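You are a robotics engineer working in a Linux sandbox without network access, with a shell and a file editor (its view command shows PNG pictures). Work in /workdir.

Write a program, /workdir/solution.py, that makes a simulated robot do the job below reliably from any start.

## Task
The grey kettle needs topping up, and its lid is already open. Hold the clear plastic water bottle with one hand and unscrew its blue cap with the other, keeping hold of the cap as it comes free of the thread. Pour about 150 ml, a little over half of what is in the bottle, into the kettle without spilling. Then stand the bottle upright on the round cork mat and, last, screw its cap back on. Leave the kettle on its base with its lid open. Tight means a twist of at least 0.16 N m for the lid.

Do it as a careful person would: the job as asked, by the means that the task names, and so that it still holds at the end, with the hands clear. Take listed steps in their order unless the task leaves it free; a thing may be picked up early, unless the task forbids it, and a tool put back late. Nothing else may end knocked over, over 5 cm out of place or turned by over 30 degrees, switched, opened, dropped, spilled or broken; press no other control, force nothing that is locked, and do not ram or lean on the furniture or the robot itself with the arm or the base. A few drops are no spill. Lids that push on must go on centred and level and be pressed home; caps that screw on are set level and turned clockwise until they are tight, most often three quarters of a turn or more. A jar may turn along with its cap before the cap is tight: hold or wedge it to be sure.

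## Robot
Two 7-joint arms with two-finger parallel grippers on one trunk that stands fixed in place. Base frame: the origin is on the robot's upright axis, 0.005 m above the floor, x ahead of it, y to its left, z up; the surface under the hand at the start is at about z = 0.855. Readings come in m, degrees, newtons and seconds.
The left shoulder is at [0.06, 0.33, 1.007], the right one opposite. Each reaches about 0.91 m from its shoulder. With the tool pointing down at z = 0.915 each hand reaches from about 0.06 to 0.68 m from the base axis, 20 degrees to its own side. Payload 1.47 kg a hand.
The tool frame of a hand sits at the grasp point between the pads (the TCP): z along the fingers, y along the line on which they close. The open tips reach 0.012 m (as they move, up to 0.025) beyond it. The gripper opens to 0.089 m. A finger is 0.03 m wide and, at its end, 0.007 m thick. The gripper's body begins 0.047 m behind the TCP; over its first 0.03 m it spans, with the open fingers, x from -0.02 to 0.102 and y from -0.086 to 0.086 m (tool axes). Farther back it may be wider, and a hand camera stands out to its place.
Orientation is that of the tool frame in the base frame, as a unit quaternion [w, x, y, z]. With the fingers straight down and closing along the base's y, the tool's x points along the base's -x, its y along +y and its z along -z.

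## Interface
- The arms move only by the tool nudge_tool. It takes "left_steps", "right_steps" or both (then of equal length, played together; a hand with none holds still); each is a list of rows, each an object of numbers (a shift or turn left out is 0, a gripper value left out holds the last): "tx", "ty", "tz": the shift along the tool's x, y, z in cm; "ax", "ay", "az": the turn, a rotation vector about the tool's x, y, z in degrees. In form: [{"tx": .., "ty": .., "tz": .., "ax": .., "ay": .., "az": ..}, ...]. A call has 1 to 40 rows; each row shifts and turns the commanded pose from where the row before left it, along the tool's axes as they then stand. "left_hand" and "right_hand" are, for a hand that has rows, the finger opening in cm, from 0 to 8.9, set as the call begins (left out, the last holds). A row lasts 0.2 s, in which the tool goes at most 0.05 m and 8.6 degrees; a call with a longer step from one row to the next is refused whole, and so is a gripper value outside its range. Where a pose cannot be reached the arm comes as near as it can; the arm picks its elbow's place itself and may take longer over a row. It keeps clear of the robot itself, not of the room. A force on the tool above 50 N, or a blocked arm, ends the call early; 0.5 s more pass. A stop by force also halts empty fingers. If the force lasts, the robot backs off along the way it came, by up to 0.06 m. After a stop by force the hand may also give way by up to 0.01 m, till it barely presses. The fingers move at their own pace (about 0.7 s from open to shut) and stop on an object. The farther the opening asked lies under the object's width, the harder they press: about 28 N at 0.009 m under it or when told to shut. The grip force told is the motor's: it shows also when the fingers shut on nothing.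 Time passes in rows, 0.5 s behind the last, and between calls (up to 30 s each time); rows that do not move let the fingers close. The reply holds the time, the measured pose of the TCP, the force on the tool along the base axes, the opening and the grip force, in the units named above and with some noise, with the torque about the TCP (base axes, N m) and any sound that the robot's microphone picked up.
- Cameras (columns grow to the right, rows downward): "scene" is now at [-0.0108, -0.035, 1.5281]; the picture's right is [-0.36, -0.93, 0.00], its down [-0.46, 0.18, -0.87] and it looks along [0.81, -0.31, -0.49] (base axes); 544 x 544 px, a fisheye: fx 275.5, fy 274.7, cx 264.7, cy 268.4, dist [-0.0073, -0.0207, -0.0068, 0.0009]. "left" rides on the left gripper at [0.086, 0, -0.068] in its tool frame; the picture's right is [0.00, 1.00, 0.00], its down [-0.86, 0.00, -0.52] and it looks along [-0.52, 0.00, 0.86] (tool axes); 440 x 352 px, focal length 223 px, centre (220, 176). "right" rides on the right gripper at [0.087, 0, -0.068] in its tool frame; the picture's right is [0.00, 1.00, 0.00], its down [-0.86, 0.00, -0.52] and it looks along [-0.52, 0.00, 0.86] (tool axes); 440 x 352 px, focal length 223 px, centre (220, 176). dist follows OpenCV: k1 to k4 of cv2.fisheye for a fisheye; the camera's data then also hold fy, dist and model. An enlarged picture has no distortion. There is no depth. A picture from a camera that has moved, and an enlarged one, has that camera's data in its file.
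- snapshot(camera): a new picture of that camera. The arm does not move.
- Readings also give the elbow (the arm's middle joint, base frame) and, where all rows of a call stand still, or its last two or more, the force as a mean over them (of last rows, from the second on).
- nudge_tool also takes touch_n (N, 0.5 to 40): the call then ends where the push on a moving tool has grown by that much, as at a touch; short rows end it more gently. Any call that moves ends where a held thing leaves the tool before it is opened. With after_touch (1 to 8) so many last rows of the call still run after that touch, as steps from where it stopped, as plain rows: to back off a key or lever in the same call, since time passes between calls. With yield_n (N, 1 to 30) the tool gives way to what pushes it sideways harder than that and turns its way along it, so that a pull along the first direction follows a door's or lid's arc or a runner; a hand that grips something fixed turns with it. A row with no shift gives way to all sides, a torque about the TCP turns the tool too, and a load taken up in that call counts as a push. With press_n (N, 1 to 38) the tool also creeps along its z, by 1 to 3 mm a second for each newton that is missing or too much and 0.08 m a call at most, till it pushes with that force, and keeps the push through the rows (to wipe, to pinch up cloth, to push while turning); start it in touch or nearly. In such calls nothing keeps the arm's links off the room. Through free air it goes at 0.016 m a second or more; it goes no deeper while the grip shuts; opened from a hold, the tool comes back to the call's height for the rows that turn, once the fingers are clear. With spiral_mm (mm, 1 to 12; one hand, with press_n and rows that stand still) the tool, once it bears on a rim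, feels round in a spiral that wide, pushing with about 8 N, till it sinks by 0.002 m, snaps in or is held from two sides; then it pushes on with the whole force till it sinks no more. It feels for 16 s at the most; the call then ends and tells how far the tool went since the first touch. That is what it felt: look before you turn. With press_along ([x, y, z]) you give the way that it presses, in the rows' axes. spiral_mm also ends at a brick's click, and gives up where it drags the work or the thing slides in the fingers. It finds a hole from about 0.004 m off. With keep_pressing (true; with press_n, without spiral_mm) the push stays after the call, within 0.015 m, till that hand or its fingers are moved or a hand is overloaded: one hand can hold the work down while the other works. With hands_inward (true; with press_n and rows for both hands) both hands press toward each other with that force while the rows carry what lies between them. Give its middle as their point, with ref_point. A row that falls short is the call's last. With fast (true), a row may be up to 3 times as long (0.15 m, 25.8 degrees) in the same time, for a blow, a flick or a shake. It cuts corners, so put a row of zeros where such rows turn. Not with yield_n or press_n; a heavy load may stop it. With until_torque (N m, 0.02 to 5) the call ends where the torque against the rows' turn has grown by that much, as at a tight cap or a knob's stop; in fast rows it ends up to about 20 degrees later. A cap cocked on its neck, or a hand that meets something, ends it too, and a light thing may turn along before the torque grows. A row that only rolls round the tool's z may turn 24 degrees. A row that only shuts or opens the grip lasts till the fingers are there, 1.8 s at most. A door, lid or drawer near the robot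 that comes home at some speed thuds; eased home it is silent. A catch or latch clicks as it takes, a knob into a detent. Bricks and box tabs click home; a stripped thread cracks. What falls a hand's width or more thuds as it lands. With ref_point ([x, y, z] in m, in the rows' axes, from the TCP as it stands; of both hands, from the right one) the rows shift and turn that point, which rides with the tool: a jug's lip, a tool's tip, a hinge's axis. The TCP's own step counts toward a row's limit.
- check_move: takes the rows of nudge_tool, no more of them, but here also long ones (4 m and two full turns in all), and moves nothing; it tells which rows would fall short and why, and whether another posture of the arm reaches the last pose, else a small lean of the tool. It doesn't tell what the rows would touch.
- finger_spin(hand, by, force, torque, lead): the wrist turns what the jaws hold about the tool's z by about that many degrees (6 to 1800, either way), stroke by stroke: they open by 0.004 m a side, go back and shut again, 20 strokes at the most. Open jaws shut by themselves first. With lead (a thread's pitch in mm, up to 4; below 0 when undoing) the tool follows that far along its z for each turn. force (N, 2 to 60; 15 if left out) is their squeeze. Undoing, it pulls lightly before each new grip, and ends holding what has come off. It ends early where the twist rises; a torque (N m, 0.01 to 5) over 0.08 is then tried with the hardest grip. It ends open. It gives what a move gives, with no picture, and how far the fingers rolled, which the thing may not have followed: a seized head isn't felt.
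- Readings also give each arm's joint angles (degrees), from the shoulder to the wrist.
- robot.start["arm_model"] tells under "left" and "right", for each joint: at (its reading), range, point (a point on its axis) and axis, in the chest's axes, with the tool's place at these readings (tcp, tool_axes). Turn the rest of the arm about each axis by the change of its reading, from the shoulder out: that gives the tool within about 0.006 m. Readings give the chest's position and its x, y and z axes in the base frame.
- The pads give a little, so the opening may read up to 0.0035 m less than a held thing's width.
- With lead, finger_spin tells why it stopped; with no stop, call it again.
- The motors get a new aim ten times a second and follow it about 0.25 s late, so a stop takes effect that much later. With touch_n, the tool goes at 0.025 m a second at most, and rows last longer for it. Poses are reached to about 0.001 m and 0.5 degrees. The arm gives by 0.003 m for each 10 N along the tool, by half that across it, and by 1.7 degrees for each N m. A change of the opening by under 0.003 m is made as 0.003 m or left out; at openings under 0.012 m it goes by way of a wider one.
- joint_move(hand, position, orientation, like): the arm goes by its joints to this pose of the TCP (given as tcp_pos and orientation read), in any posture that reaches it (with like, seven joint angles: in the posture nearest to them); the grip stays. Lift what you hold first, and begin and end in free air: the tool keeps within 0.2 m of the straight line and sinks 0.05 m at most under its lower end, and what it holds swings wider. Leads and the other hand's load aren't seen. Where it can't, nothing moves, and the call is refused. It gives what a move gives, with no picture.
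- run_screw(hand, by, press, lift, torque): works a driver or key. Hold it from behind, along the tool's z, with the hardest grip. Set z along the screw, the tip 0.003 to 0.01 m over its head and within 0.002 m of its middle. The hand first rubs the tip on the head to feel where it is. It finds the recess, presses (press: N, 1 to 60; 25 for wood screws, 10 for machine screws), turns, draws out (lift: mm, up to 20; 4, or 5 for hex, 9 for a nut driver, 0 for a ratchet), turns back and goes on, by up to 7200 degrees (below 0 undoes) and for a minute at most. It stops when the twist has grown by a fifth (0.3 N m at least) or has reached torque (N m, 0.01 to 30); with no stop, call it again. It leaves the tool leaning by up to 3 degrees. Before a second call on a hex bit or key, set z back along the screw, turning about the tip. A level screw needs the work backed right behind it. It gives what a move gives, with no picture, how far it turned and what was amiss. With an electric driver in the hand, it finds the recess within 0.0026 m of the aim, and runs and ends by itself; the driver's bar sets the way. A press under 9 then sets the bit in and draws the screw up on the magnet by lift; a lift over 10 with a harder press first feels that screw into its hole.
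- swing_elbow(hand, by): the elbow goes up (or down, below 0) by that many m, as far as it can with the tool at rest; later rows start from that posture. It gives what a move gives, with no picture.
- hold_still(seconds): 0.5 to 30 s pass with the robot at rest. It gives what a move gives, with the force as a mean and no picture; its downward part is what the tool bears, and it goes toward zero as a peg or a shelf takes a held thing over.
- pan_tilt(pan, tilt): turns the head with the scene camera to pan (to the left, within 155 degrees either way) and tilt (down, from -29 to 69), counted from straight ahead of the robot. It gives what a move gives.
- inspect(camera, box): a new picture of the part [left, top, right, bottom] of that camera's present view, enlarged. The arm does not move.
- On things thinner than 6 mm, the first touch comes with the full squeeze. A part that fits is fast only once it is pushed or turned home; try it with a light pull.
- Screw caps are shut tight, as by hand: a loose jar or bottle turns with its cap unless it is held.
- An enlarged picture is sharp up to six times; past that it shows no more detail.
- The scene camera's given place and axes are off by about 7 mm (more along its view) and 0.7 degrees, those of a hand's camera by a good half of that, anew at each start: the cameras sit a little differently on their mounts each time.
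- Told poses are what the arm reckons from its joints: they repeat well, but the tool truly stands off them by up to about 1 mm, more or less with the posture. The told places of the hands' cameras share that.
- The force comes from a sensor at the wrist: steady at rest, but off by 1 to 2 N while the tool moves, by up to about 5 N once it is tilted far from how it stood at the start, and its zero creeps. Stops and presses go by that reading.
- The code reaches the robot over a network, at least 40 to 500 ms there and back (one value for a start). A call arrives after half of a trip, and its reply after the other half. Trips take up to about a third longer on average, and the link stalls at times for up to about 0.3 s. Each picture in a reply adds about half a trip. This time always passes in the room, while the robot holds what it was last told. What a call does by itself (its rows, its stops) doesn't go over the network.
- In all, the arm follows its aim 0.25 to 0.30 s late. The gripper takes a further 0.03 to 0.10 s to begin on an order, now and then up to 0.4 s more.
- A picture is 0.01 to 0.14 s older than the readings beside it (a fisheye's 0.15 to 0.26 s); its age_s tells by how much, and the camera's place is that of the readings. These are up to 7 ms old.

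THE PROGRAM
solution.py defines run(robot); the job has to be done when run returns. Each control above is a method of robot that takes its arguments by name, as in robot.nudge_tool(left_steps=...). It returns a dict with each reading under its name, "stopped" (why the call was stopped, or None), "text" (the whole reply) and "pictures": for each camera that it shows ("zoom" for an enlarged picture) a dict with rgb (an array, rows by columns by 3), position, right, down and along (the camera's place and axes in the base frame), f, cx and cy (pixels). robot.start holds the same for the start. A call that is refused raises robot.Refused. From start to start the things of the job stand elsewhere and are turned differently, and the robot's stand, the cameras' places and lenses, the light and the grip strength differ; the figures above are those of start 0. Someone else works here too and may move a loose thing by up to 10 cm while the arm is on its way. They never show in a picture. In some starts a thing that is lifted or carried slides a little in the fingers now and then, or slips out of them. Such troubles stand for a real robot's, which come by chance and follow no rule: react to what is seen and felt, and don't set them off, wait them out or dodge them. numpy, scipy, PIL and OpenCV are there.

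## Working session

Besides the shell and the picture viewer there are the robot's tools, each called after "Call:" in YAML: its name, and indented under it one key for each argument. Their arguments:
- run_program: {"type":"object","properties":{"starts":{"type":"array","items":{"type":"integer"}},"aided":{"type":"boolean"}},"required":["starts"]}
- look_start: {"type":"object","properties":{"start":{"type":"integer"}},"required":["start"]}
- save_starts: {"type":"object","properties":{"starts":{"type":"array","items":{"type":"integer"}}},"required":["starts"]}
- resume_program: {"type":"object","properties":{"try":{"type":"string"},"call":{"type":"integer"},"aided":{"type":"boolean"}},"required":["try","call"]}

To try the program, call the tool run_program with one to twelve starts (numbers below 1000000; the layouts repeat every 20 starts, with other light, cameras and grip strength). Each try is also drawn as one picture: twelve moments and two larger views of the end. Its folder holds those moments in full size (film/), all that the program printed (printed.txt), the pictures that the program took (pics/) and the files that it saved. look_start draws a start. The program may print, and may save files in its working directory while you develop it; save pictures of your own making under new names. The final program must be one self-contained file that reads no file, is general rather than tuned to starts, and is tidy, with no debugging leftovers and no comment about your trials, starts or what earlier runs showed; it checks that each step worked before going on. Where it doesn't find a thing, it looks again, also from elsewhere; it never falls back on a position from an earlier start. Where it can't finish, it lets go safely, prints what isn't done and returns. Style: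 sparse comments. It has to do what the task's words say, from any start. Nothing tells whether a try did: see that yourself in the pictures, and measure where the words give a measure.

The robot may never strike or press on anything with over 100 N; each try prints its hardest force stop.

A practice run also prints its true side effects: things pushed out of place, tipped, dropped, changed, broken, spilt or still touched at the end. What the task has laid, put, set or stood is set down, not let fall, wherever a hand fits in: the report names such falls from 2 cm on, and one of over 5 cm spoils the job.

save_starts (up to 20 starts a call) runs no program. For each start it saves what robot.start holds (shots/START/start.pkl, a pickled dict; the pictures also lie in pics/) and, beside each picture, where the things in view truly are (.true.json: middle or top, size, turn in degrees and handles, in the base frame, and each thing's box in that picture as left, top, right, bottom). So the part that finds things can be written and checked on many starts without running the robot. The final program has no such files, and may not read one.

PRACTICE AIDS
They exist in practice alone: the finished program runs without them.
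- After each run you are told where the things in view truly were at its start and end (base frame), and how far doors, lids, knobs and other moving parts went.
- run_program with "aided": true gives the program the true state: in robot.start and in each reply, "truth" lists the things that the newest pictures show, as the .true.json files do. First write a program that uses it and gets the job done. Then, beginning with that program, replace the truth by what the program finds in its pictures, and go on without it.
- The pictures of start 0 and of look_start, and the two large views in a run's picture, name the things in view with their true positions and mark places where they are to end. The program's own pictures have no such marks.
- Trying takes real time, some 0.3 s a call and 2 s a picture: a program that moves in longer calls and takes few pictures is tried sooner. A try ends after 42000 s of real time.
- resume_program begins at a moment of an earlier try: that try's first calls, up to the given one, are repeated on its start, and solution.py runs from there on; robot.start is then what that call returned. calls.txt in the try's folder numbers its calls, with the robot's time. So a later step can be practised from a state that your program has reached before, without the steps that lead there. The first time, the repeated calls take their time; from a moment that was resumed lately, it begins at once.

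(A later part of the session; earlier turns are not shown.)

```bash
cd /workdir && ls && wc -l src/*.py dev/*.py
```

```text
build.py
dev
kin.py
pics
runs
sheet.py
shots
solution.py
src
start0
summ.py
t1.py
t2.py
  267 src/a_vision.py
  180 src/b_arms.py
  421 src/c_job.py
   27 dev/e1.py
   23 dev/e2.py
   14 dev/e3.py
   26 dev/e4.py
   14 dev/fitcap.py
   38 dev/harness.py
   22 dev/level.py
   93 dev/lib0.py
   10 dev/maskview.py
   32 dev/mock.py
    9 dev/p1.py
   34 dev/p2.py
   13 dev/p3.py
   15 dev/showlevel.py
   13 dev/tv.py
 1251 total
```

```bash
cd /workdir && cat src/a_vision.py
```

```text
"""Uncap the water bottle, pour 150 ml into the kettle, stand it on the mat and recap it.

The right hand holds the bottle from the side; the left hand works the cap from above.
Lengths are in metres and angles in degrees, in the base frame.
"""
from collections import namedtuple
from itertools import takewhile

import cv2
import numpy as np
from scipy.spatial.transform import Rotation

EX, EY, UP = np.eye(3)

COUNTER_GUESS = 0.86
BOTTLE_RADIUS = 0.035
CAP_TOP = 0.2535            # over the bottle's foot; "top" is this point, cap on or off
MOUTH_DEPTH = 0.0035        # the mouth lies this far under it
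CAP_WIDTH, CAP_HEIGHT = 0.032, 0.013
CAP_PROFILE = [(0.0135, 0.0), (0.0151, -0.0008), (0.0158, -0.0026), (0.0158, -0.013)]
RING_PROFILE = [(0.0154, -0.0148), (0.0154, -0.0178)]
MAT_RADIUS, MAT_HEIGHT = 0.068, 0.012
KETTLE_RIM_RADIUS, KETTLE_HEIGHT = 0.058, 0.211
BEAKER_RADIUS, BEAKER_HEIGHT = 0.04, 0.12

WIDE_OPEN = 0.089
FINGER_REACH = 0.025        # of the shut tips beyond the TCP
HAND_BALLS = np.array([[0, 0.04, 0], [0, -0.04, 0], [0, 0.062, -0.05], [0, -0.062, -0.05], [0.08, 0, -0.07]])
GRIP_HEIGHT = 0.10          # of the right TCP over the bottle's foot
CAP_DEPTH = 0.012           # of the cap's top beyond the left TCP
THREAD_PITCH = 0.0035
CARRY_HEIGHT = 0.038        # of the bottle's foot over the counter
DOSE_ML = 150.0


class Failed(Exception):
    """A step could not be done."""


# ---------------------------------------------------------------- geometry

def turn(axis, degrees):
    return Rotation.from_rotvec(np.radians(degrees) * axis).as_matrix()


def unit(v):
    return v / np.linalg.norm(v)


def heading(degrees):
    a = np.radians(degrees)
    return np.stack([np.cos(a), np.sin(a), np.zeros_like(a)], -1)


def bearing(v):
    return np.degrees(np.arctan2(v[..., 1], v[..., 0]))


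def flat_distance(a, b):
    return np.linalg.norm(a[..., :2] - b[..., :2], axis=-1)


def at_height(p, z):
    return np.array([p[0], p[1], z])


def lathe(profile, axis=UP):
    """Points on a body of revolution, given as (radius, height) pairs."""
    circle = heading(np.arange(0.0, 360.0, 5.0))
    points = np.vstack([r * circle + h * UP for r, h in profile])
    return Rotation.align_vectors([axis], [UP])[0].apply(points)


def camera_axes(pic):
    return np.array([pic["right"], pic["down"], pic["along"]])


def project(pic, points):
    x, y, z = np.moveaxis((points - pic["position"]) @ camera_axes(pic).T, -1, 0)
    if pic.get("model") == "fisheye":
        r = np.hypot(x, y) + 1e-12
        t = np.arctan2(r, z)
        scale = t * np.polyval([*pic["dist"][::-1], 1.0], t * t) / r
    else:
        scale = 1.0 / np.maximum(z, 1e-3)
    return np.stack([pic["cx"] + pic["f"] * x * scale,
                     pic["cy"] + pic.get("fy", pic["f"]) * y * scale], -1)


def on_plane(pic, pixel, point, normal=UP):
    """Where the ray through a pixel meets a plane."""
    v = (np.asarray(pixel, float) - [pic["cx"], pic["cy"]]) / [pic["f"], pic.get("fy", pic["f"])]
    if pic.get("model") == "fisheye":
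        v = cv2.fisheye.undistortPoints(v.reshape(1, 1, 2), np.eye(3), np.array(pic["dist"])).ravel()
    ray = np.append(v, 1.0) @ camera_axes(pic)
    return pic["position"] + ray * ((point - pic["position"]) @ normal) / (ray @ normal)


def on_counter(p):
    return 0.18 < p[0] < 0.85 and -0.5 < p[1] < 0.62


# ------------------------------------------------------------------ vision

def channels(pic):
    return cv2.split(softened(pic["rgb"], 0.7))


def blue_mask(pic):
    r, g, b = channels(pic)
    return (b - g > 0.2 * b + 5) & (b - r > 0.22 * b + 5)


def cork_mask(pic):
    r, g, b = channels(pic)
    return (r - b > 0.27 * r + 6) & (g - b > 0.33 * (r - b)) & (g - b < 0.95 * (r - b)) & (r > 45)


def blobs(mask, least, bridge=1):
    """Pixel lists of a mask's patches, largest first; gaps under `bridge` pixels are spanned."""
    joined = cv2.dilate(mask.astype(np.uint8), np.ones((bridge, bridge), np.uint8))
    labels = cv2.connectedComponents(joined)[1] * mask
    counts = np.bincount(labels.ravel())
    order = [k for k in np.argsort(-counts) if k and counts[k] >= least]
    return [np.argwhere(labels == k)[:, ::-1] for k in order[:25]]


def softened(image, blur):
    return cv2.GaussianBlur(image.astype(np.float32), (0, 0), blur)


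def pick(image, pixels):
    u, v = np.moveaxis(pixels - 0.5, -1, 0).astype(np.float32)
    return cv2.remap(image, u, v, cv2.INTER_LINEAR, borderMode=cv2.BORDER_REPLICATE)


def sample(image, pic, points):
    return pick(image, project(pic, points))


def best_place(score, near, span, z):
    """Coarse-to-fine search of a level plane; returns the best place and its score."""
    for step in (span / 55, span / 400):
        ticks = np.arange(-span, span, step)
        grid = np.stack(np.meshgrid(near[0] + ticks, near[1] + ticks, [z]), -1).reshape(-1, 1, 3)
        scores = np.where(grid[:, 0, 0] > 0.22, score(grid), -9.0)
        near, span = grid[scores.argmax(), 0], 1.5 * step
    return near, scores.max()


def match_outline(pic, mask, shape, centre, normals):
    """Shift and scale a convex shape's outline onto the mask's edge; returns its place and score."""
    swell = round(0.0005 * pic["f"] / np.linalg.norm(centre - pic["position"]))
    mask = cv2.distanceTransform(1 - mask, cv2.DIST_L2, 5) <= swell
    for span, growth, blur in ((0.012, 0.16, 0.0008), (0.0016, 0.06, 0.0004), (0.0004, 0.015, 0.0003)):
        scale = pic["f"] / ((centre - pic["position"]) @ pic["along"])
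        middle, pixels = project(pic, centre), project(pic, centre + shape)
        outline = pixels[(pixels @ normals.T).argmax(0)] - middle
        ticks = np.linspace(-span, span, 25) * scale
        grid = np.stack(np.meshgrid(ticks, ticks, 1 + np.linspace(-growth, growth, 9)), -1).reshape(-1, 1, 3)
        edge = middle + grid[..., :2] + grid[..., 2:] * outline + swell * normals
        image, across = softened(mask, blur * scale), 1.5 * blur * scale * normals
        scores = (pick(image, edge - across) - pick(image, edge + across)).mean(1)
        *shift, size = grid[scores.argmax(), 0]
        centre = pic["position"] + (on_plane(pic, middle + shift, centre, pic["along"]) - pic["position"]) / size
    return centre, scores.max()


def fit_top(pic, guess, capped, plane=UP, axis=UP, hidden=None):
    """The bottle's top in a close view, by its cap or by the blue ring that stays on its neck.

    It is taken to lie on the plane through the guess with the normal `plane`; without
    one, its size tells the range. `hidden` is a convex shape in front of it.
    """
    shape = lathe(CAP_PROFILE + RING_PROFILE if capped else RING_PROFILE, axis)
    middle = shape.mean(0)
    mask = blue_mask(pic).astype(np.uint8)
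    normals = heading(np.arange(0.0, 360.0, 7.5))[:, :2]
    if hidden is not None:
        cv2.fillConvexPoly(mask, cv2.convexHull(project(pic, hidden).astype(np.int32)), 0)
    if hidden is not None or not capped:
        near_side = project(pic, guess + 0.01 * np.cross(axis, np.cross(axis, pic["along"]))) - project(pic, guess)
        normals = normals[normals @ unit(near_side) > -0.1]
    mm = 0.001 * pic["f"] / np.linalg.norm(guess - pic["position"])
    found = [match_outline(pic, mask, shape - middle, on_plane(pic, patch.mean(0), guess + middle, pic["along"]), normals)
             for patch in blobs(mask, (300 if capped else 25) * mm * mm, int(mm) + 1)[:8]]
    centre, score = max(found, key=lambda f: f[1], default=(None, 0.0))
    note('fit_top', None if centre is None else centre - middle, np.round(sorted(f[1] for f in found)[::-1], 2))  #DEV
    if score < 0.5:
        return None
    return (centre if plane is None else on_plane(pic, project(pic, centre), guess + middle, plane)) - middle


def find_tops(pic, z):
    """Places of blue patches that may be the bottle's top, the likeliest first."""
    patches = [p for p in blobs(blue_mask(pic), 4) if on_counter(on_plane(pic, p.mean(0), z * UP))]
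    blue = np.argwhere(blue_mask(pic))[:, ::-1]
    found = []
    for patch in patches:
        top = at_height(on_plane(pic, patch.mean(0), (z - 0.01) * UP), z)
        width = 0.032 * pic["f"] / np.linalg.norm(top - pic["position"])
        label = np.linalg.norm(blue - project(pic, top - 0.15 * UP), axis=1) < 1.5 * width
        wrong_width = abs(np.log((np.ptp(patch[:, 0]) + 1) / width))
        found.append((wrong_width + (label.sum() < 8), top))
    return [top for _, top in sorted(found, key=lambda f: f[0])]


def find_mat(pic, z):
    """The middle of the mat's upper face, which lies at height z."""
    cork = softened(cork_mask(pic), 1.5)
    circle = heading(np.arange(0.0, 360.0, 10.0))

    def score(grid):
        inner, edge, outer = (sample(cork, pic, grid + (MAT_RADIUS + d) * circle - 0.003 * UP).mean(1)
                              for d in (-0.025, -0.007, 0.007))
        return np.minimum(inner, edge) - outer

    place, value = best_place(score, (0.5, 0.15), 0.45, z)
    note("find_mat", place, value)  #DEV
    return place if value > 0.3 else None


def shade_and_tint(pic, blur):
    rgb = softened(pic["rgb"], blur)
    return np.log(rgb.mean(2) + 10), np.ptp(rgb, axis=2) / (rgb.max(2) + 10)


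def find_kettle(pic, z, near=(0.55, -0.1), span=0.36):
    """The middle of the kettle's rim: a dark opening on a plain grey body with a black foot."""
    shade, tint = shade_and_tint(pic, max(0.6, pic["f"] / 900))
    circle = heading(np.arange(0.0, 360.0, 12.0))

    def score(grid):
        front = heading(bearing(pic["position"] - grid) + np.arange(-66.0, 67.0, 12.0))
        inside = sample(shade, pic, grid + (KETTLE_RIM_RADIUS - 0.008) * circle)
        rim = sample(shade, pic, grid + (KETTLE_RIM_RADIUS + 0.001) * circle)
        upper, lower = grid + 0.061 * front - 0.03 * UP, grid + 0.072 * front - 0.165 * UP
        body = sample(shade, pic, upper)
        foot = sample(shade, pic, grid + 0.078 * front - 0.195 * UP)
        hole = sample(shade, pic, grid + 0.025 * circle[::3]).mean(1, keepdims=True)
        return (2 * np.tanh(2 * (rim - inside)).mean(1) + np.tanh(2 * (body - hole)).mean(1)
                + np.tanh(2 * (sample(shade, pic, lower) - foot)).mean(1)
                - 3 * np.abs(np.diff(body)).mean(1) - 2 * np.median(sample(tint, pic, upper), axis=1))

    place, value = best_place(score, near, span, z)
    note("find_kettle", place, value)  #DEV
    return place if value > 1.7 else None


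def find_beaker(pic, z):
    """The top of the white beaker: a plain bright cylinder with darker surroundings."""
    shade, tint = shade_and_tint(pic, 0.6)
    drops = np.linspace(0.02, 0.1, 6)[:, None] * UP

    def score(grid):
        toward = bearing(pic["position"] - grid)
        walls = [grid + 0.036 * heading(toward + a) - drops for a in (-45, 0, 45)]
        wall = [sample(shade, pic, w) for w in walls]
        beside = [sample(shade, pic, grid + 0.055 * heading(toward + a) - drops) for a in (-80, 80)]
        below = sample(shade, pic, grid + 0.052 * heading(toward + np.linspace(-50, 50, 6)) - BEAKER_HEIGHT * UP)
        edges = [np.tanh(2 * (w - o)).mean(1) for w, o in zip(wall, (beside[0], below, beside[1]))]
        return (np.min(edges, 0) + np.mean(edges, 0) - 3 * np.mean([w.std(1) for w in wall], 0)
                - 2 * sample(tint, pic, walls[1]).mean(1))

    place, value = best_place(score, (0.6, 0.15), 0.36, z)
    note("find_beaker", place, value)  #DEV
    return place if value > 0.7 else None
```

```bash
cd /workdir && cat src/b_arms.py
```

```text
# ------------------------------------------------------------------- poses

Pose = namedtuple("Pose", "p R")


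def level(yaw, roll=0.0):
    """Tool axes with the fingers along `yaw` and, unless rolled, the camera on top."""
    z = heading(yaw)
    return np.column_stack([UP, np.cross(z, UP), z]) @ turn(UP, roll)


def overhead(yaw, lean=0.0):
    """Tool axes with the fingers down and the camera toward `yaw`; the fingers lean that way."""
    x = heading(yaw)
    return np.column_stack([x, np.cross(x, UP), -UP]) @ turn(EY, lean)


def shifted(pose, up=0.0, back=0.0):
    return Pose(pose.p + up * UP - back * pose.R[:, 2], pose.R)


def route(*stops, step=0.035, swing=8.0):
    """Evenly spaced poses along straight lines through the stops, without the first."""
    poses = []
    for a, b in zip(stops, stops[1:]):
        spin = Rotation.from_matrix(a.R.T @ b.R).as_rotvec()
        count = np.ceil(max(np.linalg.norm(b.p - a.p) / step, np.degrees(np.linalg.norm(spin)) / swing, 1))
        poses += [Pose(a.p + s * (b.p - a.p), a.R @ Rotation.from_rotvec(s * spin).as_matrix())
                  for s in np.arange(1, count + 1) / count]
    return poses


# -------------------------------------------------------------------- arms

class Link:
    """Passes calls to the robot and keeps its newest readings."""

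    def __init__(self, robot):
        self.robot = robot
        self.readings = dict(robot.start)

    def call(self, control, **arguments):
        reply = getattr(self.robot, control)(**arguments)
        self.readings.update(reply)
        return reply


class Arm:
    """One arm: its readings, its moves and a model that predicts its posture."""

    def __init__(self, link, name):
        self.link, self.name = link, name
        model = link.readings["arm_model"][name]
        chest = np.array(link.readings["chest position"])
        self.home, self.limits = np.array(model["at"]), np.array(model["range"]).T
        self.points = np.vstack([model["point"], model["tcp"]]) + chest
        self.axes = np.array(model["axis"]) / np.linalg.norm(model["axis"], axis=1, keepdims=True)
        self.home_axes = Rotation.from_matrix(np.transpose(model["tool_axes"])).as_matrix()
        self.shoulder = self.points[0]
        self.aim = self.first_pose = self.pose
        self.first_picture = link.readings["pictures"][name]

    def read(self, what):
        return np.array(self.link.readings[f"{self.name}_{what}"], float)

    @property
    def pose(self):
        return Pose(self.read("tcp_pos"), Rotation.from_quat(np.roll(self.read("orientation"), -1)).as_matrix())

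    def camera(self):
        """The hand camera's data for the present pose."""
        pic, R = self.first_picture, self.pose.R @ self.first_pose.R.T
        return {**pic, **{axis: R @ pic[axis] for axis in ("right", "down", "along")},
                "position": self.pose.p + R @ (pic["position"] - self.first_pose.p)}

    def chain(self, angles):
        """The joints' points followed by the TCP, the joints' axes and the tool's axes."""
        turns = Rotation.from_rotvec(self.axes * np.radians(angles - self.home)[:, None]).as_matrix()
        R, points, axes = np.eye(3), [self.shoulder], []
        for joint, axis, link in zip(turns, self.axes, np.diff(self.points, axis=0)):
            R = R @ joint
            axes.append(R @ axis)
            points.append(points[-1] + R @ link)
        return np.array(points), np.array(axes), R @ self.home_axes

    def solve(self, pose, angles, rounds=12):
        """The joint angles for a pose that lie nearest to the given ones, and the miss."""
        for _ in range(rounds):
            points, axes, R = self.chain(angles)
            miss = np.r_[pose.p - points[-1], 0.3 * Rotation.from_matrix(pose.R @ R.T).as_rotvec()]
            if np.linalg.norm(miss) < 1e-4:
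                break
            J = np.hstack([np.cross(axes, points[-1] - points[:-1]), 0.3 * axes]).T
            step = np.degrees(J.T @ np.linalg.solve(J @ J.T + 1e-4 * np.eye(6), miss))
            angles = angles + step / max(1.0, np.abs(step).max() / 15)
        return angles, np.linalg.norm(miss)

    def margins(self, poses, clearance):
        """Yields how easily the arm takes each pose in turn: below 0 it can't, 1 is ample."""
        angles = self.read("joint angles")
        for pose in poses:
            before = angles
            angles, miss = self.solve(pose, angles)
            points = self.chain(angles)[0]
            centres = np.vstack([np.linspace(points[3], points[5], 6), np.linspace(points[6], pose.p, 4)[:2],
                                 points[6] - 0.097 * pose.R[:, 2], pose.p + HAND_BALLS @ pose.R.T])
            radii = np.r_[np.full(9, 0.05), np.full(len(HAND_BALLS), 0.025)]
            yield min((np.min([angles - self.limits[0], self.limits[1] - angles]) - 4) / 16,
                      (clearance(centres) - radii).min() / 0.04,
                      (35 - np.abs(angles - before).max()) / 15, 1.1 - miss / 0.001, 1.0)

    def best(self, options, clearance):
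        """Of (poses, cost, label) options, the poses and label of the safest."""
        winner, record = None, -0.3
        for poses, cost, label in sorted(options, key=lambda option: option[1]):
            margins = list(takewhile(lambda m: m - cost > record, self.margins(poses, clearance)))
            if len(margins) == len(poses):
                winner, record = (poses, label), min(margins) - cost
        if winner is None:
            raise Failed(f"the {self.name} arm has no safe way")
        self.record = record  #DEV
        return winner

    def follow(self, poses, opening=None, **options):
        """Move through the poses; returns why the move stopped early, or None."""
        if opening is not None:
            options[f"{self.name}_hand"] = 100 * opening
        rows = []
        for a, b in zip([self.aim, *poses], poses):
            values = np.r_[100 * (b.p - a.p) @ a.R, Rotation.from_matrix(a.R.T @ b.R).as_rotvec(degrees=True)]
            rows.append(dict(zip(("tx", "ty", "tz", "ax", "ay", "az"), values.round(6).tolist())))
        for first in range(0, len(rows), 40):
            options[f"{self.name}_steps"] = rows[first:first + 40]
            stopped = self.link.call("nudge_tool", **options)["stopped"]
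            if stopped:
                self.aim = self.pose
                return stopped
        self.aim = poses[-1]
        return None

    def travel(self, poses, opening=None):
        """Move through free air and make sure that the hand arrived."""
        stopped = self.follow(poses, opening)
        if stopped or np.linalg.norm(self.pose.p - poses[-1].p) > 0.012:
            raise Failed(f"the {self.name} hand did not arrive: {stopped or 'out of reach'}")

    def move(self, *stops, opening=None, **pace):
        self.travel(route(self.aim, *stops, **pace), opening)

    def feel(self, up, force, step=0.002):
        """Move straight up or down till something resists; tells whether anything did."""
        start = self.aim
        stopped = self.follow(route(start, shifted(start, up), step=step), touch_n=force)
        self.aim = shifted(start, self.aim.p[2] - start.p[2])
        return bool(stopped)

    def trim(self):
        """Take out what the hand stands off its aim."""
        goal, self.aim = self.aim, Pose(self.pose.p, self.aim.R)
        if np.linalg.norm(goal.p - self.aim.p) > 0.0008:
            self.follow([goal])
        self.aim = goal

    def swing_to(self, pose, posture):
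        """Go to a pose by the joints, ending in about the given posture."""
        angles = self.solve(pose, np.array(posture, float), rounds=80)[0]
        self.link.call("joint_move", hand=self.name, position=pose.p.tolist(), like=angles.tolist(),
                       orientation=np.roll(Rotation.from_matrix(pose.R).as_quat(), 1).tolist())
        self.aim = pose
        if np.linalg.norm(self.pose.p - pose.p) > 0.012:
            self.aim = self.pose
            raise Failed(f"the {self.name} hand did not get out of the way")

    def grip(self, opening):
        self.follow([self.aim], opening)

    def holds(self, width):
        return -0.006 < self.read("opening") - width < 0.003 and self.read("finger_force") > 8
```

```bash
cd /workdir && cat src/c_job.py
```

```text
# --------------------------------------------------------------------- job

LEFT_REST = Pose(np.array([0.33, 0.42, 1.29]), overhead(130))
RIGHT_REST = Pose(np.array([0.33, -0.44, 1.29]), overhead(120))
TOP_IN_HAND = (CAP_TOP - GRIP_HEIGHT) * EX
HEAD_VIEWS = [(0, 45), (25, 50), (-25, 50), (0, 30)]


class Job:
    def __init__(self, robot):
        self.link = Link(robot)
        self.left, self.right = Arm(self.link, "left"), Arm(self.link, "right")
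        self.counter = COUNTER_GUESS
        self.head_view, self.head_camera, self.head_error = None, None, np.zeros(3)
        self.top = self.kettle = self.mat = self.beaker = None
        self.top_in_hand = TOP_IN_HAND
        self.capped = True
        self.lean = 0.0

    # Looking

    def look(self, view=HEAD_VIEWS[0]):
        if view != self.head_view:
            self.link.call("pan_tilt", pan=view[0], tilt=view[1])
            self.head_view = view
        pic = self.link.call("snapshot", camera="scene")["pictures"]["scene"]
        self.head_camera = pic
        return self.head

    @property
    def head(self):
        """The head's last picture, with its place corrected."""
        return {**self.head_camera, "position": self.head_camera["position"] + self.head_error}

    def close_up(self, point, radius, arm=None):
        """An enlarged picture around a point, from the arm's camera or else from the head."""
        camera = arm.camera() if arm else self.head
        size = np.array(camera["rgb"].shape[1::-1])
        half = radius * camera["f"] / np.linalg.norm(point - camera["position"])
        half = np.clip(half / size[1], 1 / 12, 0.45) * size
        middle = np.clip(project(camera, point), half, size - half)
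        box = np.r_[middle - half, middle + half].astype(int).tolist()
        pic = self.link.call("inspect", camera=arm.name if arm else "scene", box=box)["pictures"]["zoom"]
        return pic if arm else {**pic, "position": pic["position"] + self.head_error}

    def search(self, name, finder):
        for view in HEAD_VIEWS:
            place = finder(self.look(view))
            if place is not None:
                return place
        for hand in ("left", "right"):
            place = finder(self.link.call("snapshot", camera=hand)["pictures"][hand])
            if place is not None:
                return place
        raise Failed(f"the {name} was not found")

    def glance_at_top(self, guess):
        return fit_top(self.close_up(guess, 0.08), guess, self.capped)

    def find_bottle(self):
        def finder(pic):
            checked = map(self.glance_at_top, find_tops(pic, self.counter + CAP_TOP)[:3])
            return next((top for top in checked if top is not None), None)
        return self.search("bottle", finder)

    def find_kettle(self):
        z = self.counter + KETTLE_HEIGHT

        def finder(pic):
            rough = find_kettle(pic, z)
            return None if rough is None else find_kettle(self.close_up(rough - 0.06 * UP, 0.17), z, rough, 0.03)
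        self.kettle = self.search("kettle", finder)

    def find_mat(self):
        self.mat = self.search("mat", lambda pic: find_mat(pic, self.counter + MAT_HEIGHT))

    def survey(self):
        self.left.swing_to(LEFT_REST, [-20, -20, 0, 85, 0, 115, 110])
        self.right.swing_to(RIGHT_REST, [-20, -20, 0, 85, 0, 115, -140])
        self.find_kettle()
        self.find_mat()
        self.beaker = find_beaker(self.head_camera, self.counter + BEAKER_HEIGHT)

    def sight(self, arm, ways, guess, plane=UP, hidden=None):
        """Locate the bottle's top with the hand turned in several ways, which cancels its camera's offset."""
        places, rows = [], []
        for poses in ways:
            arm.travel(poses)
            in_front = None if hidden is None else arm.pose.p + hidden @ arm.pose.R.T
            top = fit_top(self.close_up(guess - 0.01 * UP, 0.045, arm), guess, self.capped, plane, hidden=in_front)
            if top is None or (places and np.linalg.norm(top - places[0]) > 0.02):
                return None
            places.append(top)
            rows.append(np.hstack([np.eye(3), arm.pose.R]))
        small_offset = np.hstack([np.zeros((3, 3)), 0.05 * np.eye(3)])
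        fit = np.linalg.lstsq(np.vstack([*rows, small_offset]), np.r_[np.ravel(places), 0, 0, 0], rcond=None)[0]
        note("sight", arm.name, "top", fit[:3], "bias", fit[3:], "res", np.abs(np.vstack(rows) @ fit - np.ravel(places)).max())  #DEV
        return fit[:3]

    # Keeping clear

    def posts(self):
        """The things in the way as upright cylinders (top, radius); the kettle's spout is on its left."""
        rim = self.kettle
        posts = [(rim, 0.068), (rim - 0.12 * UP, 0.08), (rim + 0.055 * EY, 0.025), (rim - 0.1 * EY, 0.04),
                 (rim - 0.053 * EY + 0.115 * UP, 0.05), (rim + [-0.09, -0.06, -0.15], 0.03)]
        return posts if self.beaker is None else posts + [(self.beaker, BEAKER_RADIUS)]

    def clearance(self, points):
        gaps = [points[:, 2] - self.counter]
        for top, radius in self.posts():
            out = np.array([flat_distance(points, top) - radius, points[:, 2] - top[2]])
            gaps.append(np.hypot(*np.maximum(out, 0)) + np.minimum(out.max(0), 0))
        return np.min(gaps, 0)

    def grip_yaws(self, place):
        """Directions from which the right hand might hold a bottle there, with their costs."""
        outward = bearing(place - self.right.shoulder)
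        return [(outward + a, abs(a - 24) / 200) for a in range(0, 73, 6)]

    # The bottle

    def take_bottle(self):
        for _ in range(5):
            if self.reach_bottle():
                self.right.grip(2 * BOTTLE_RADIUS - 0.014)
                if self.right.holds(2 * BOTTLE_RADIUS):
                    return
                self.right.grip(WIDE_OPEN)
            self.withdraw_right()
        raise Failed("the bottle could not be gripped")

    def approach(self, top, yaw):
        """Poses from over the bottle down to the grip."""
        grip = Pose(top - (CAP_TOP - GRIP_HEIGHT) * UP, level(yaw))
        return [shifted(grip, 0.11, 0.04), shifted(grip, 0.0, 0.02), grip]

    def reach_bottle(self):
        """Bring the open right hand round the bottle; false if it is not where it was seen."""
        right = self.right
        seen = self.find_bottle()

        def option(yaw, cost, swing):
            views = [Pose(seen + R @ [0.085, 0, -0.05], R)
                     for R in (level(yaw + swing), level(yaw + swing - 15, 30), level(yaw + swing - 28))]
            above = shifted(views[0], max(0.0, right.aim.p[2] - views[0].p[2]))
            ways = [route(right.aim, above, views[0]), route(*views[:2]), route(*views[1:])]
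            return sum(ways, []) + route(views[2], *self.approach(seen, yaw)), cost, (yaw, ways)

        yaw, ways = right.best([option(*y, swing) for y in self.grip_yaws(seen) for swing in (24, 12, 0)], self.clearance)[1]
        note("plan grip", yaw, right.record)  #DEV
        top = self.sight(right, ways, seen, plane=None)
        if top is None:
            return False
        beside, low, grip = self.approach(top, yaw)
        for stops in ([beside], [low, grip]):
            right.move(*stops, step=0.025)
            again = self.glance_at_top(seen)
            note("again", again, seen)  #DEV
            if again is None or flat_distance(again, seen) > 0.004:
                return False
        self.top, self.counter = top, top[2] - CAP_TOP
        self.head_error += top - on_plane(self.head, project(self.head, seen), top)
        return True

    def withdraw_right(self):
        rise = self.counter + CAP_TOP + 0.08 - self.right.aim.p[2]
        self.right.move(shifted(self.right.aim, 0.0, 0.02), shifted(self.right.aim, rise, 0.05), step=0.025)

    @property
    def held_top(self):
        return self.right.pose.p + self.right.pose.R @ self.top_in_hand

    @property
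    def askew(self):
        """How far the bottle leans away from the right palm."""
        return np.degrees(np.arctan2(self.top_in_hand[2], self.top_in_hand[0]))

    def has_slid(self):
        """Look how the bottle sits in the right hand, and tell whether that has changed."""
        pose, guess = self.right.pose, self.held_top
        axis = unit(guess - pose.p)
        for radius in (0.07, 0.16):
            top = fit_top(self.close_up(guess - 0.02 * axis, radius), guess, self.capped, pose.R[:, 1], axis)
            if top is not None:
                break
        else:
            raise Failed("the bottle's neck is not where the hand should hold it")
        slid = np.linalg.norm(top - guess) > 0.011
        note("hold", (top - pose.p) @ pose.R - TOP_IN_HAND, "SLID" if slid else "")  #DEV
        if slid:
            self.top_in_hand = (top - pose.p) @ pose.R
        return slid

    def holding(self, place, yaw):
        """The right hand's pose that carries the bottle over a place."""
        R = level(yaw)
        return Pose(at_height(place, self.counter + CARRY_HEIGHT + CAP_TOP - np.linalg.norm(self.top_in_hand)), R)

    def carry_route(self, goal):
        """Poses that take the upright bottle up and to a goal, round whatever stands between."""
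        start = self.right.aim
        raised = Pose(at_height(start.p, goal.p[2]), start.R)
        poses = route(raised, goal, step=0.02, swing=6.0)
        for top, radius in self.posts():
            room = min(radius + 0.095, flat_distance(goal.p, top), flat_distance(start.p, top))
            poses = [Pose(p + max(0.0, room - flat_distance(p, top)) * heading(bearing(p - top)), R) for p, R in poses]
        return route(start, raised, *poses, step=0.03)

    def carry_on(self, place, yaw):
        """Take the bottle one leg toward a place, with a fresh grip if it slides; true once it is there."""
        right, goal = self.right, self.holding(place, yaw)
        rise = goal.p[2] - right.aim.p[2]
        poses = self.carry_route(goal)
        leg = route(right.aim, shifted(right.aim, rise), step=0.01) if rise > 0.005 else poses[:max(10, len(poses) - 8)]
        stopped = right.follow(leg)
        slid = self.has_slid()
        on_edge = MAT_RADIUS - 0.032 < flat_distance(right.pose.p, self.mat) < MAT_RADIUS + 0.045
        if stopped or (self.top_in_hand is not TOP_IN_HAND and not on_edge):
            self.set_down()
            return False
        return rise <= 0.005 and len(leg) == len(poses) and not slid

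    def set_down(self):
        """Lower the bottle till it stands, right it if it leans, and take a fresh grip."""
        right = self.right
        ground = self.counter + MAT_HEIGHT * (flat_distance(right.pose.p, self.mat) < MAT_RADIUS)
        gap = right.pose.p[2] + np.linalg.norm(self.top_in_hand) - CAP_TOP - ground
        if not right.feel(-max(gap, 0.0) - 0.02, 2.5, step=0.003):
            raise Failed("the bottle did not come to stand")
        self.has_slid()
        for _ in range(4):
            if abs(self.askew) < 7:
                break
            over_foot = shifted(right.aim, back=(right.aim.p[2] - ground) * np.sin(np.radians(self.askew)))
            right.follow(route(right.aim, over_foot, step=0.003), press_n=9.0, press_along=[-1, 0, 0])
            right.aim = Pose(right.pose.p, right.aim.R)
            self.has_slid()
        right.grip(WIDE_OPEN)
        self.has_slid()
        note("set down", right.pose.p[2] - ground, self.top_in_hand)  #DEV
        right.move(shifted(right.aim, ground + GRIP_HEIGHT - right.aim.p[2], -self.top_in_hand[2]), step=0.015)
        right.trim()
        right.grip(2 * BOTTLE_RADIUS - 0.014)
        self.top_in_hand = TOP_IN_HAND
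        self.top = self.held_top
        if not right.holds(2 * BOTTLE_RADIUS):
            raise Failed("the bottle got away")

    # The cap

    def cap_pose(self, point, twist):
        """The left hand with the cap's top at a point; `twist` counts from the middle of the wrist's range."""
        R = overhead(bearing(point - self.left.shoulder) + twist, self.lean)
        return Pose(point - CAP_DEPTH * R[:, 2], R)

    def cap_place(self, pose):
        """The point and twist of a pose of the left hand."""
        point = pose.p + CAP_DEPTH * pose.R[:, 2]
        return point, (bearing(pose.R[:, 0]) - bearing(point - self.left.shoulder) + 180) % 360 - 180

    def cap_route(self, point=None, twist=None, step=0.03, swing=7.0):
        """Poses to a new point and twist; what is left out stays."""
        here, now = self.cap_place(self.left.aim)
        point, twist = here if point is None else point, now if twist is None else twist
        swing = min(swing, 8.0) if self.lean else swing
        count = int(max(np.linalg.norm(point - here) / step, abs(twist - now) / swing)) + 2
        stops = map(self.cap_pose, np.linspace(here, point, count)[1:], np.linspace(now, twist, count)[1:])
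        return route(self.left.aim, *stops, swing=max(swing, 8.5))

    def come_over_top(self, end, hidden):
        """Centre the left hand over the bottle, at one end (-1 or 1) of the twist that it has there.

        Returns how far it can twist either way.
        """
        left, hover = self.left, self.top + 0.04 * UP
        left.travel(self.cap_route(hover, 0.0, swing=5.0), 0.0 if self.capped else None)
        twists = np.arange(5, 80 if self.lean else 160, 5)
        sweeps = [left.margins([self.cap_pose(hover, way * t) for t in twists], self.clearance) for way in (-1, 1)]
        span = 5.0 * min(len(list(takewhile(lambda m: m > 0.25, sweep))) for sweep in sweeps)
        note("span", span, self.lean)  #DEV
        if span < 25:
            raise Failed("the left hand cannot reach the bottle's top")
        views = (self.cap_route(twist=end * t, swing=20.0) for t in (max(span - 60, -span), span))
        top = self.sight(left, views, self.top, hidden=hidden)
        if top is None:
            raise Failed("the bottle's top was not seen from above")
        self.top = at_height(top, self.top[2])
        return span

    def grip_cap(self, rise, twist):
        """Take a fresh grip on the cap, which sits `rise` above its tight seat."""
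        left = self.left
        left.grip(CAP_WIDTH + 0.018)
        left.travel(self.cap_route(self.top + rise * UP, twist, step=0.008, swing=20.0))
        left.trim()
        left.grip(CAP_WIDTH - 0.012)
        if not left.holds(CAP_WIDTH):
            raise Failed("the cap could not be gripped")

    def uncap(self):
        left = self.left
        farthest = max(flat_distance(place, left.shoulder) for place in (self.top, self.mat))
        self.lean = 14.0 if farthest > 0.555 else 0.0
        span = self.come_over_top(-1, lathe([(0.009, -0.03), (0.009, 0.01)]))
        left.travel(self.cap_route(self.top + 0.028 * UP))
        if not left.feel(-0.028, 3.0, step=0.0015):
            raise Failed("the cap was not felt")
        tip = left.pose.p + FINGER_REACH * left.pose.R[:, 2]
        self.top = at_height(self.top, tip[2] - 0.016 * np.tan(np.radians(self.lean)))
        self.counter = self.top[2] - CAP_TOP
        note("felt", self.top)  #DEV
        left.travel(self.cap_route(self.top + 0.022 * UP))
        stroke = THREAD_PITCH * span / 180
        for rise in np.arange(0.0, 4 * THREAD_PITCH, stroke):
            self.grip_cap(rise, -span)
            left.travel(self.cap_route(twist=8 - span, swing=3.0))
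            left.travel(self.cap_route(self.top + (rise + stroke) * UP, span, swing=12.0))
            if not left.feel(0.012, 5.0):
                break
            left.travel(self.cap_route(self.top + (rise + stroke) * UP))
        else:
            raise Failed("the cap does not come off")
        self.capped = False
        left.travel(self.cap_route(self.top + 0.04 * UP, step=0.015))
        self.close_up(self.top + 0.03 * UP, 0.04, left)  #DEV
        left.travel(self.cap_route(LEFT_REST.p, 0.0))
        if not left.holds(CAP_WIDTH):
            raise Failed("the cap was lost")

    def recap(self):
        left = self.left
        span = self.come_over_top(1, lathe([(0.018, CAP_DEPTH - 0.003), (0.02, CAP_DEPTH + CAP_HEIGHT + 0.003)]))
        left.travel(self.cap_route(self.top + 0.014 * UP, step=0.015))
        left.trim()
        left.feel(-0.011, 8.0)
        note("seated", self.cap_place(left.pose)[0] - self.top)  #DEV
        if STOP == "seat": raise Failed("dev stop")  #DEV
        for _ in range(int(450 / span)):
            down = -UP @ left.aim.R
            if left.follow(self.cap_route(twist=-span), press_n=6.0, press_along=down.tolist(), until_torque=0.25):
                break
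            left.aim = Pose(at_height(left.aim.p, left.pose.p[2] - 0.004), left.aim.R)
            self.grip_cap(self.cap_place(left.pose)[0][2] - self.top[2], span)
        note("tight", self.cap_place(left.pose)[0] - self.top)  #DEV
        left.grip(0.05)
        left.move(shifted(left.aim, 0.04))
        self.capped = True
        left.travel(self.cap_route(LEFT_REST.p, 0.0))
        self.right.grip(WIDE_OPEN)
        self.withdraw_right()

    # Pouring and setting down

    def pouring_pose(self, yaw, tilt):
        R = level(yaw, tilt)
        upright = CARRY_HEIGHT + CAP_TOP - KETTLE_HEIGHT
        top = (self.kettle + np.interp(tilt, [0, 60], [0.175, 0.012]) * heading(yaw + 90)
               + np.interp(tilt, [0, 60, 85], [upright, 0.077, 0.045]) * UP)
        return Pose(top - R @ self.top_in_hand, R)

    def tilting(self, yaw, first, last, swing=6.0):
        return [self.pouring_pose(yaw, t) for t in np.linspace(first, last, int(abs(last - first) / swing) + 2)[1:]]

    def pour(self):
        right = self.right
        self.find_kettle()
        note("kettle", self.kettle)  #DEV
        options = [(self.carry_route(self.pouring_pose(yaw, 0)) + self.tilting(yaw, 0, 100), abs(yaw - 60) / 200, yaw)
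                   for yaw in range(36, 115, 6)]
        yaw = right.best(options, self.clearance)[1]
        note("plan pour", yaw, right.record)  #DEV
        place = self.pouring_pose(yaw, 0).p
        if not any(self.carry_on(place, yaw) for _ in range(12)):
            raise Failed("the bottle did not get to the kettle")
        find_kettle(self.close_up(self.kettle - 0.06 * UP, 0.17), self.kettle[2], self.kettle, 0.12)  #DEV
        right.travel(self.tilting(yaw, 0, 68))
        if self.has_slid():
            right.move(self.pouring_pose(yaw, 68), step=0.01)
        tilt = self.dose(yaw)
        right.travel(self.tilting(yaw, tilt, 0))

    def weigh(self):
        """The time and the right hand's load in millilitres, up to an offset that each move changes."""
        reply = self.link.call("hold_still", seconds=0.5)
        return reply["time_s"], -reply["right_mean force"][2] / 0.00981

    def dose(self, yaw):
        if DRY: return 68  #DEV

    def stand_on_mat(self):
        right = self.right
        self.has_slid()
        self.find_mat()
        inward = heading(bearing(right.shoulder - self.mat))
        options = [(self.carry_route(self.holding(self.mat + offset * inward, yaw)), cost + 15 * offset, (offset, yaw))
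                   for offset in (0.0, 0.01, 0.02) for yaw, cost in self.grip_yaws(self.mat)]
        offset, yaw = right.best(options, self.clearance)[1]
        note("mat", self.mat, "plan", (yaw, offset), right.record)  #DEV
        for _ in range(14):
            there = self.carry_on(self.mat + offset * inward, yaw)
            find_mat(self.look(), self.mat[2])
            if there:
                return self.set_down()
        raise Failed("the bottle did not get to the mat")


def run(robot):
    job = Job(robot)
    steps = [("find the things", job.survey), ("take hold of the bottle", job.take_bottle),
             ("unscrew the cap", job.uncap), ("pour the water", job.pour),
             ("stand the bottle on the mat", job.stand_on_mat), ("screw the cap back on", job.recap)]
    for index, (name, step) in enumerate(steps):
        note("=====", name)  #DEV
        try:
            step()
        except (Failed, robot.Refused) as reason:
            print(f"Stopped: {reason}. Not done: {', '.join(name for name, _ in steps[index:])}.")
            return
```

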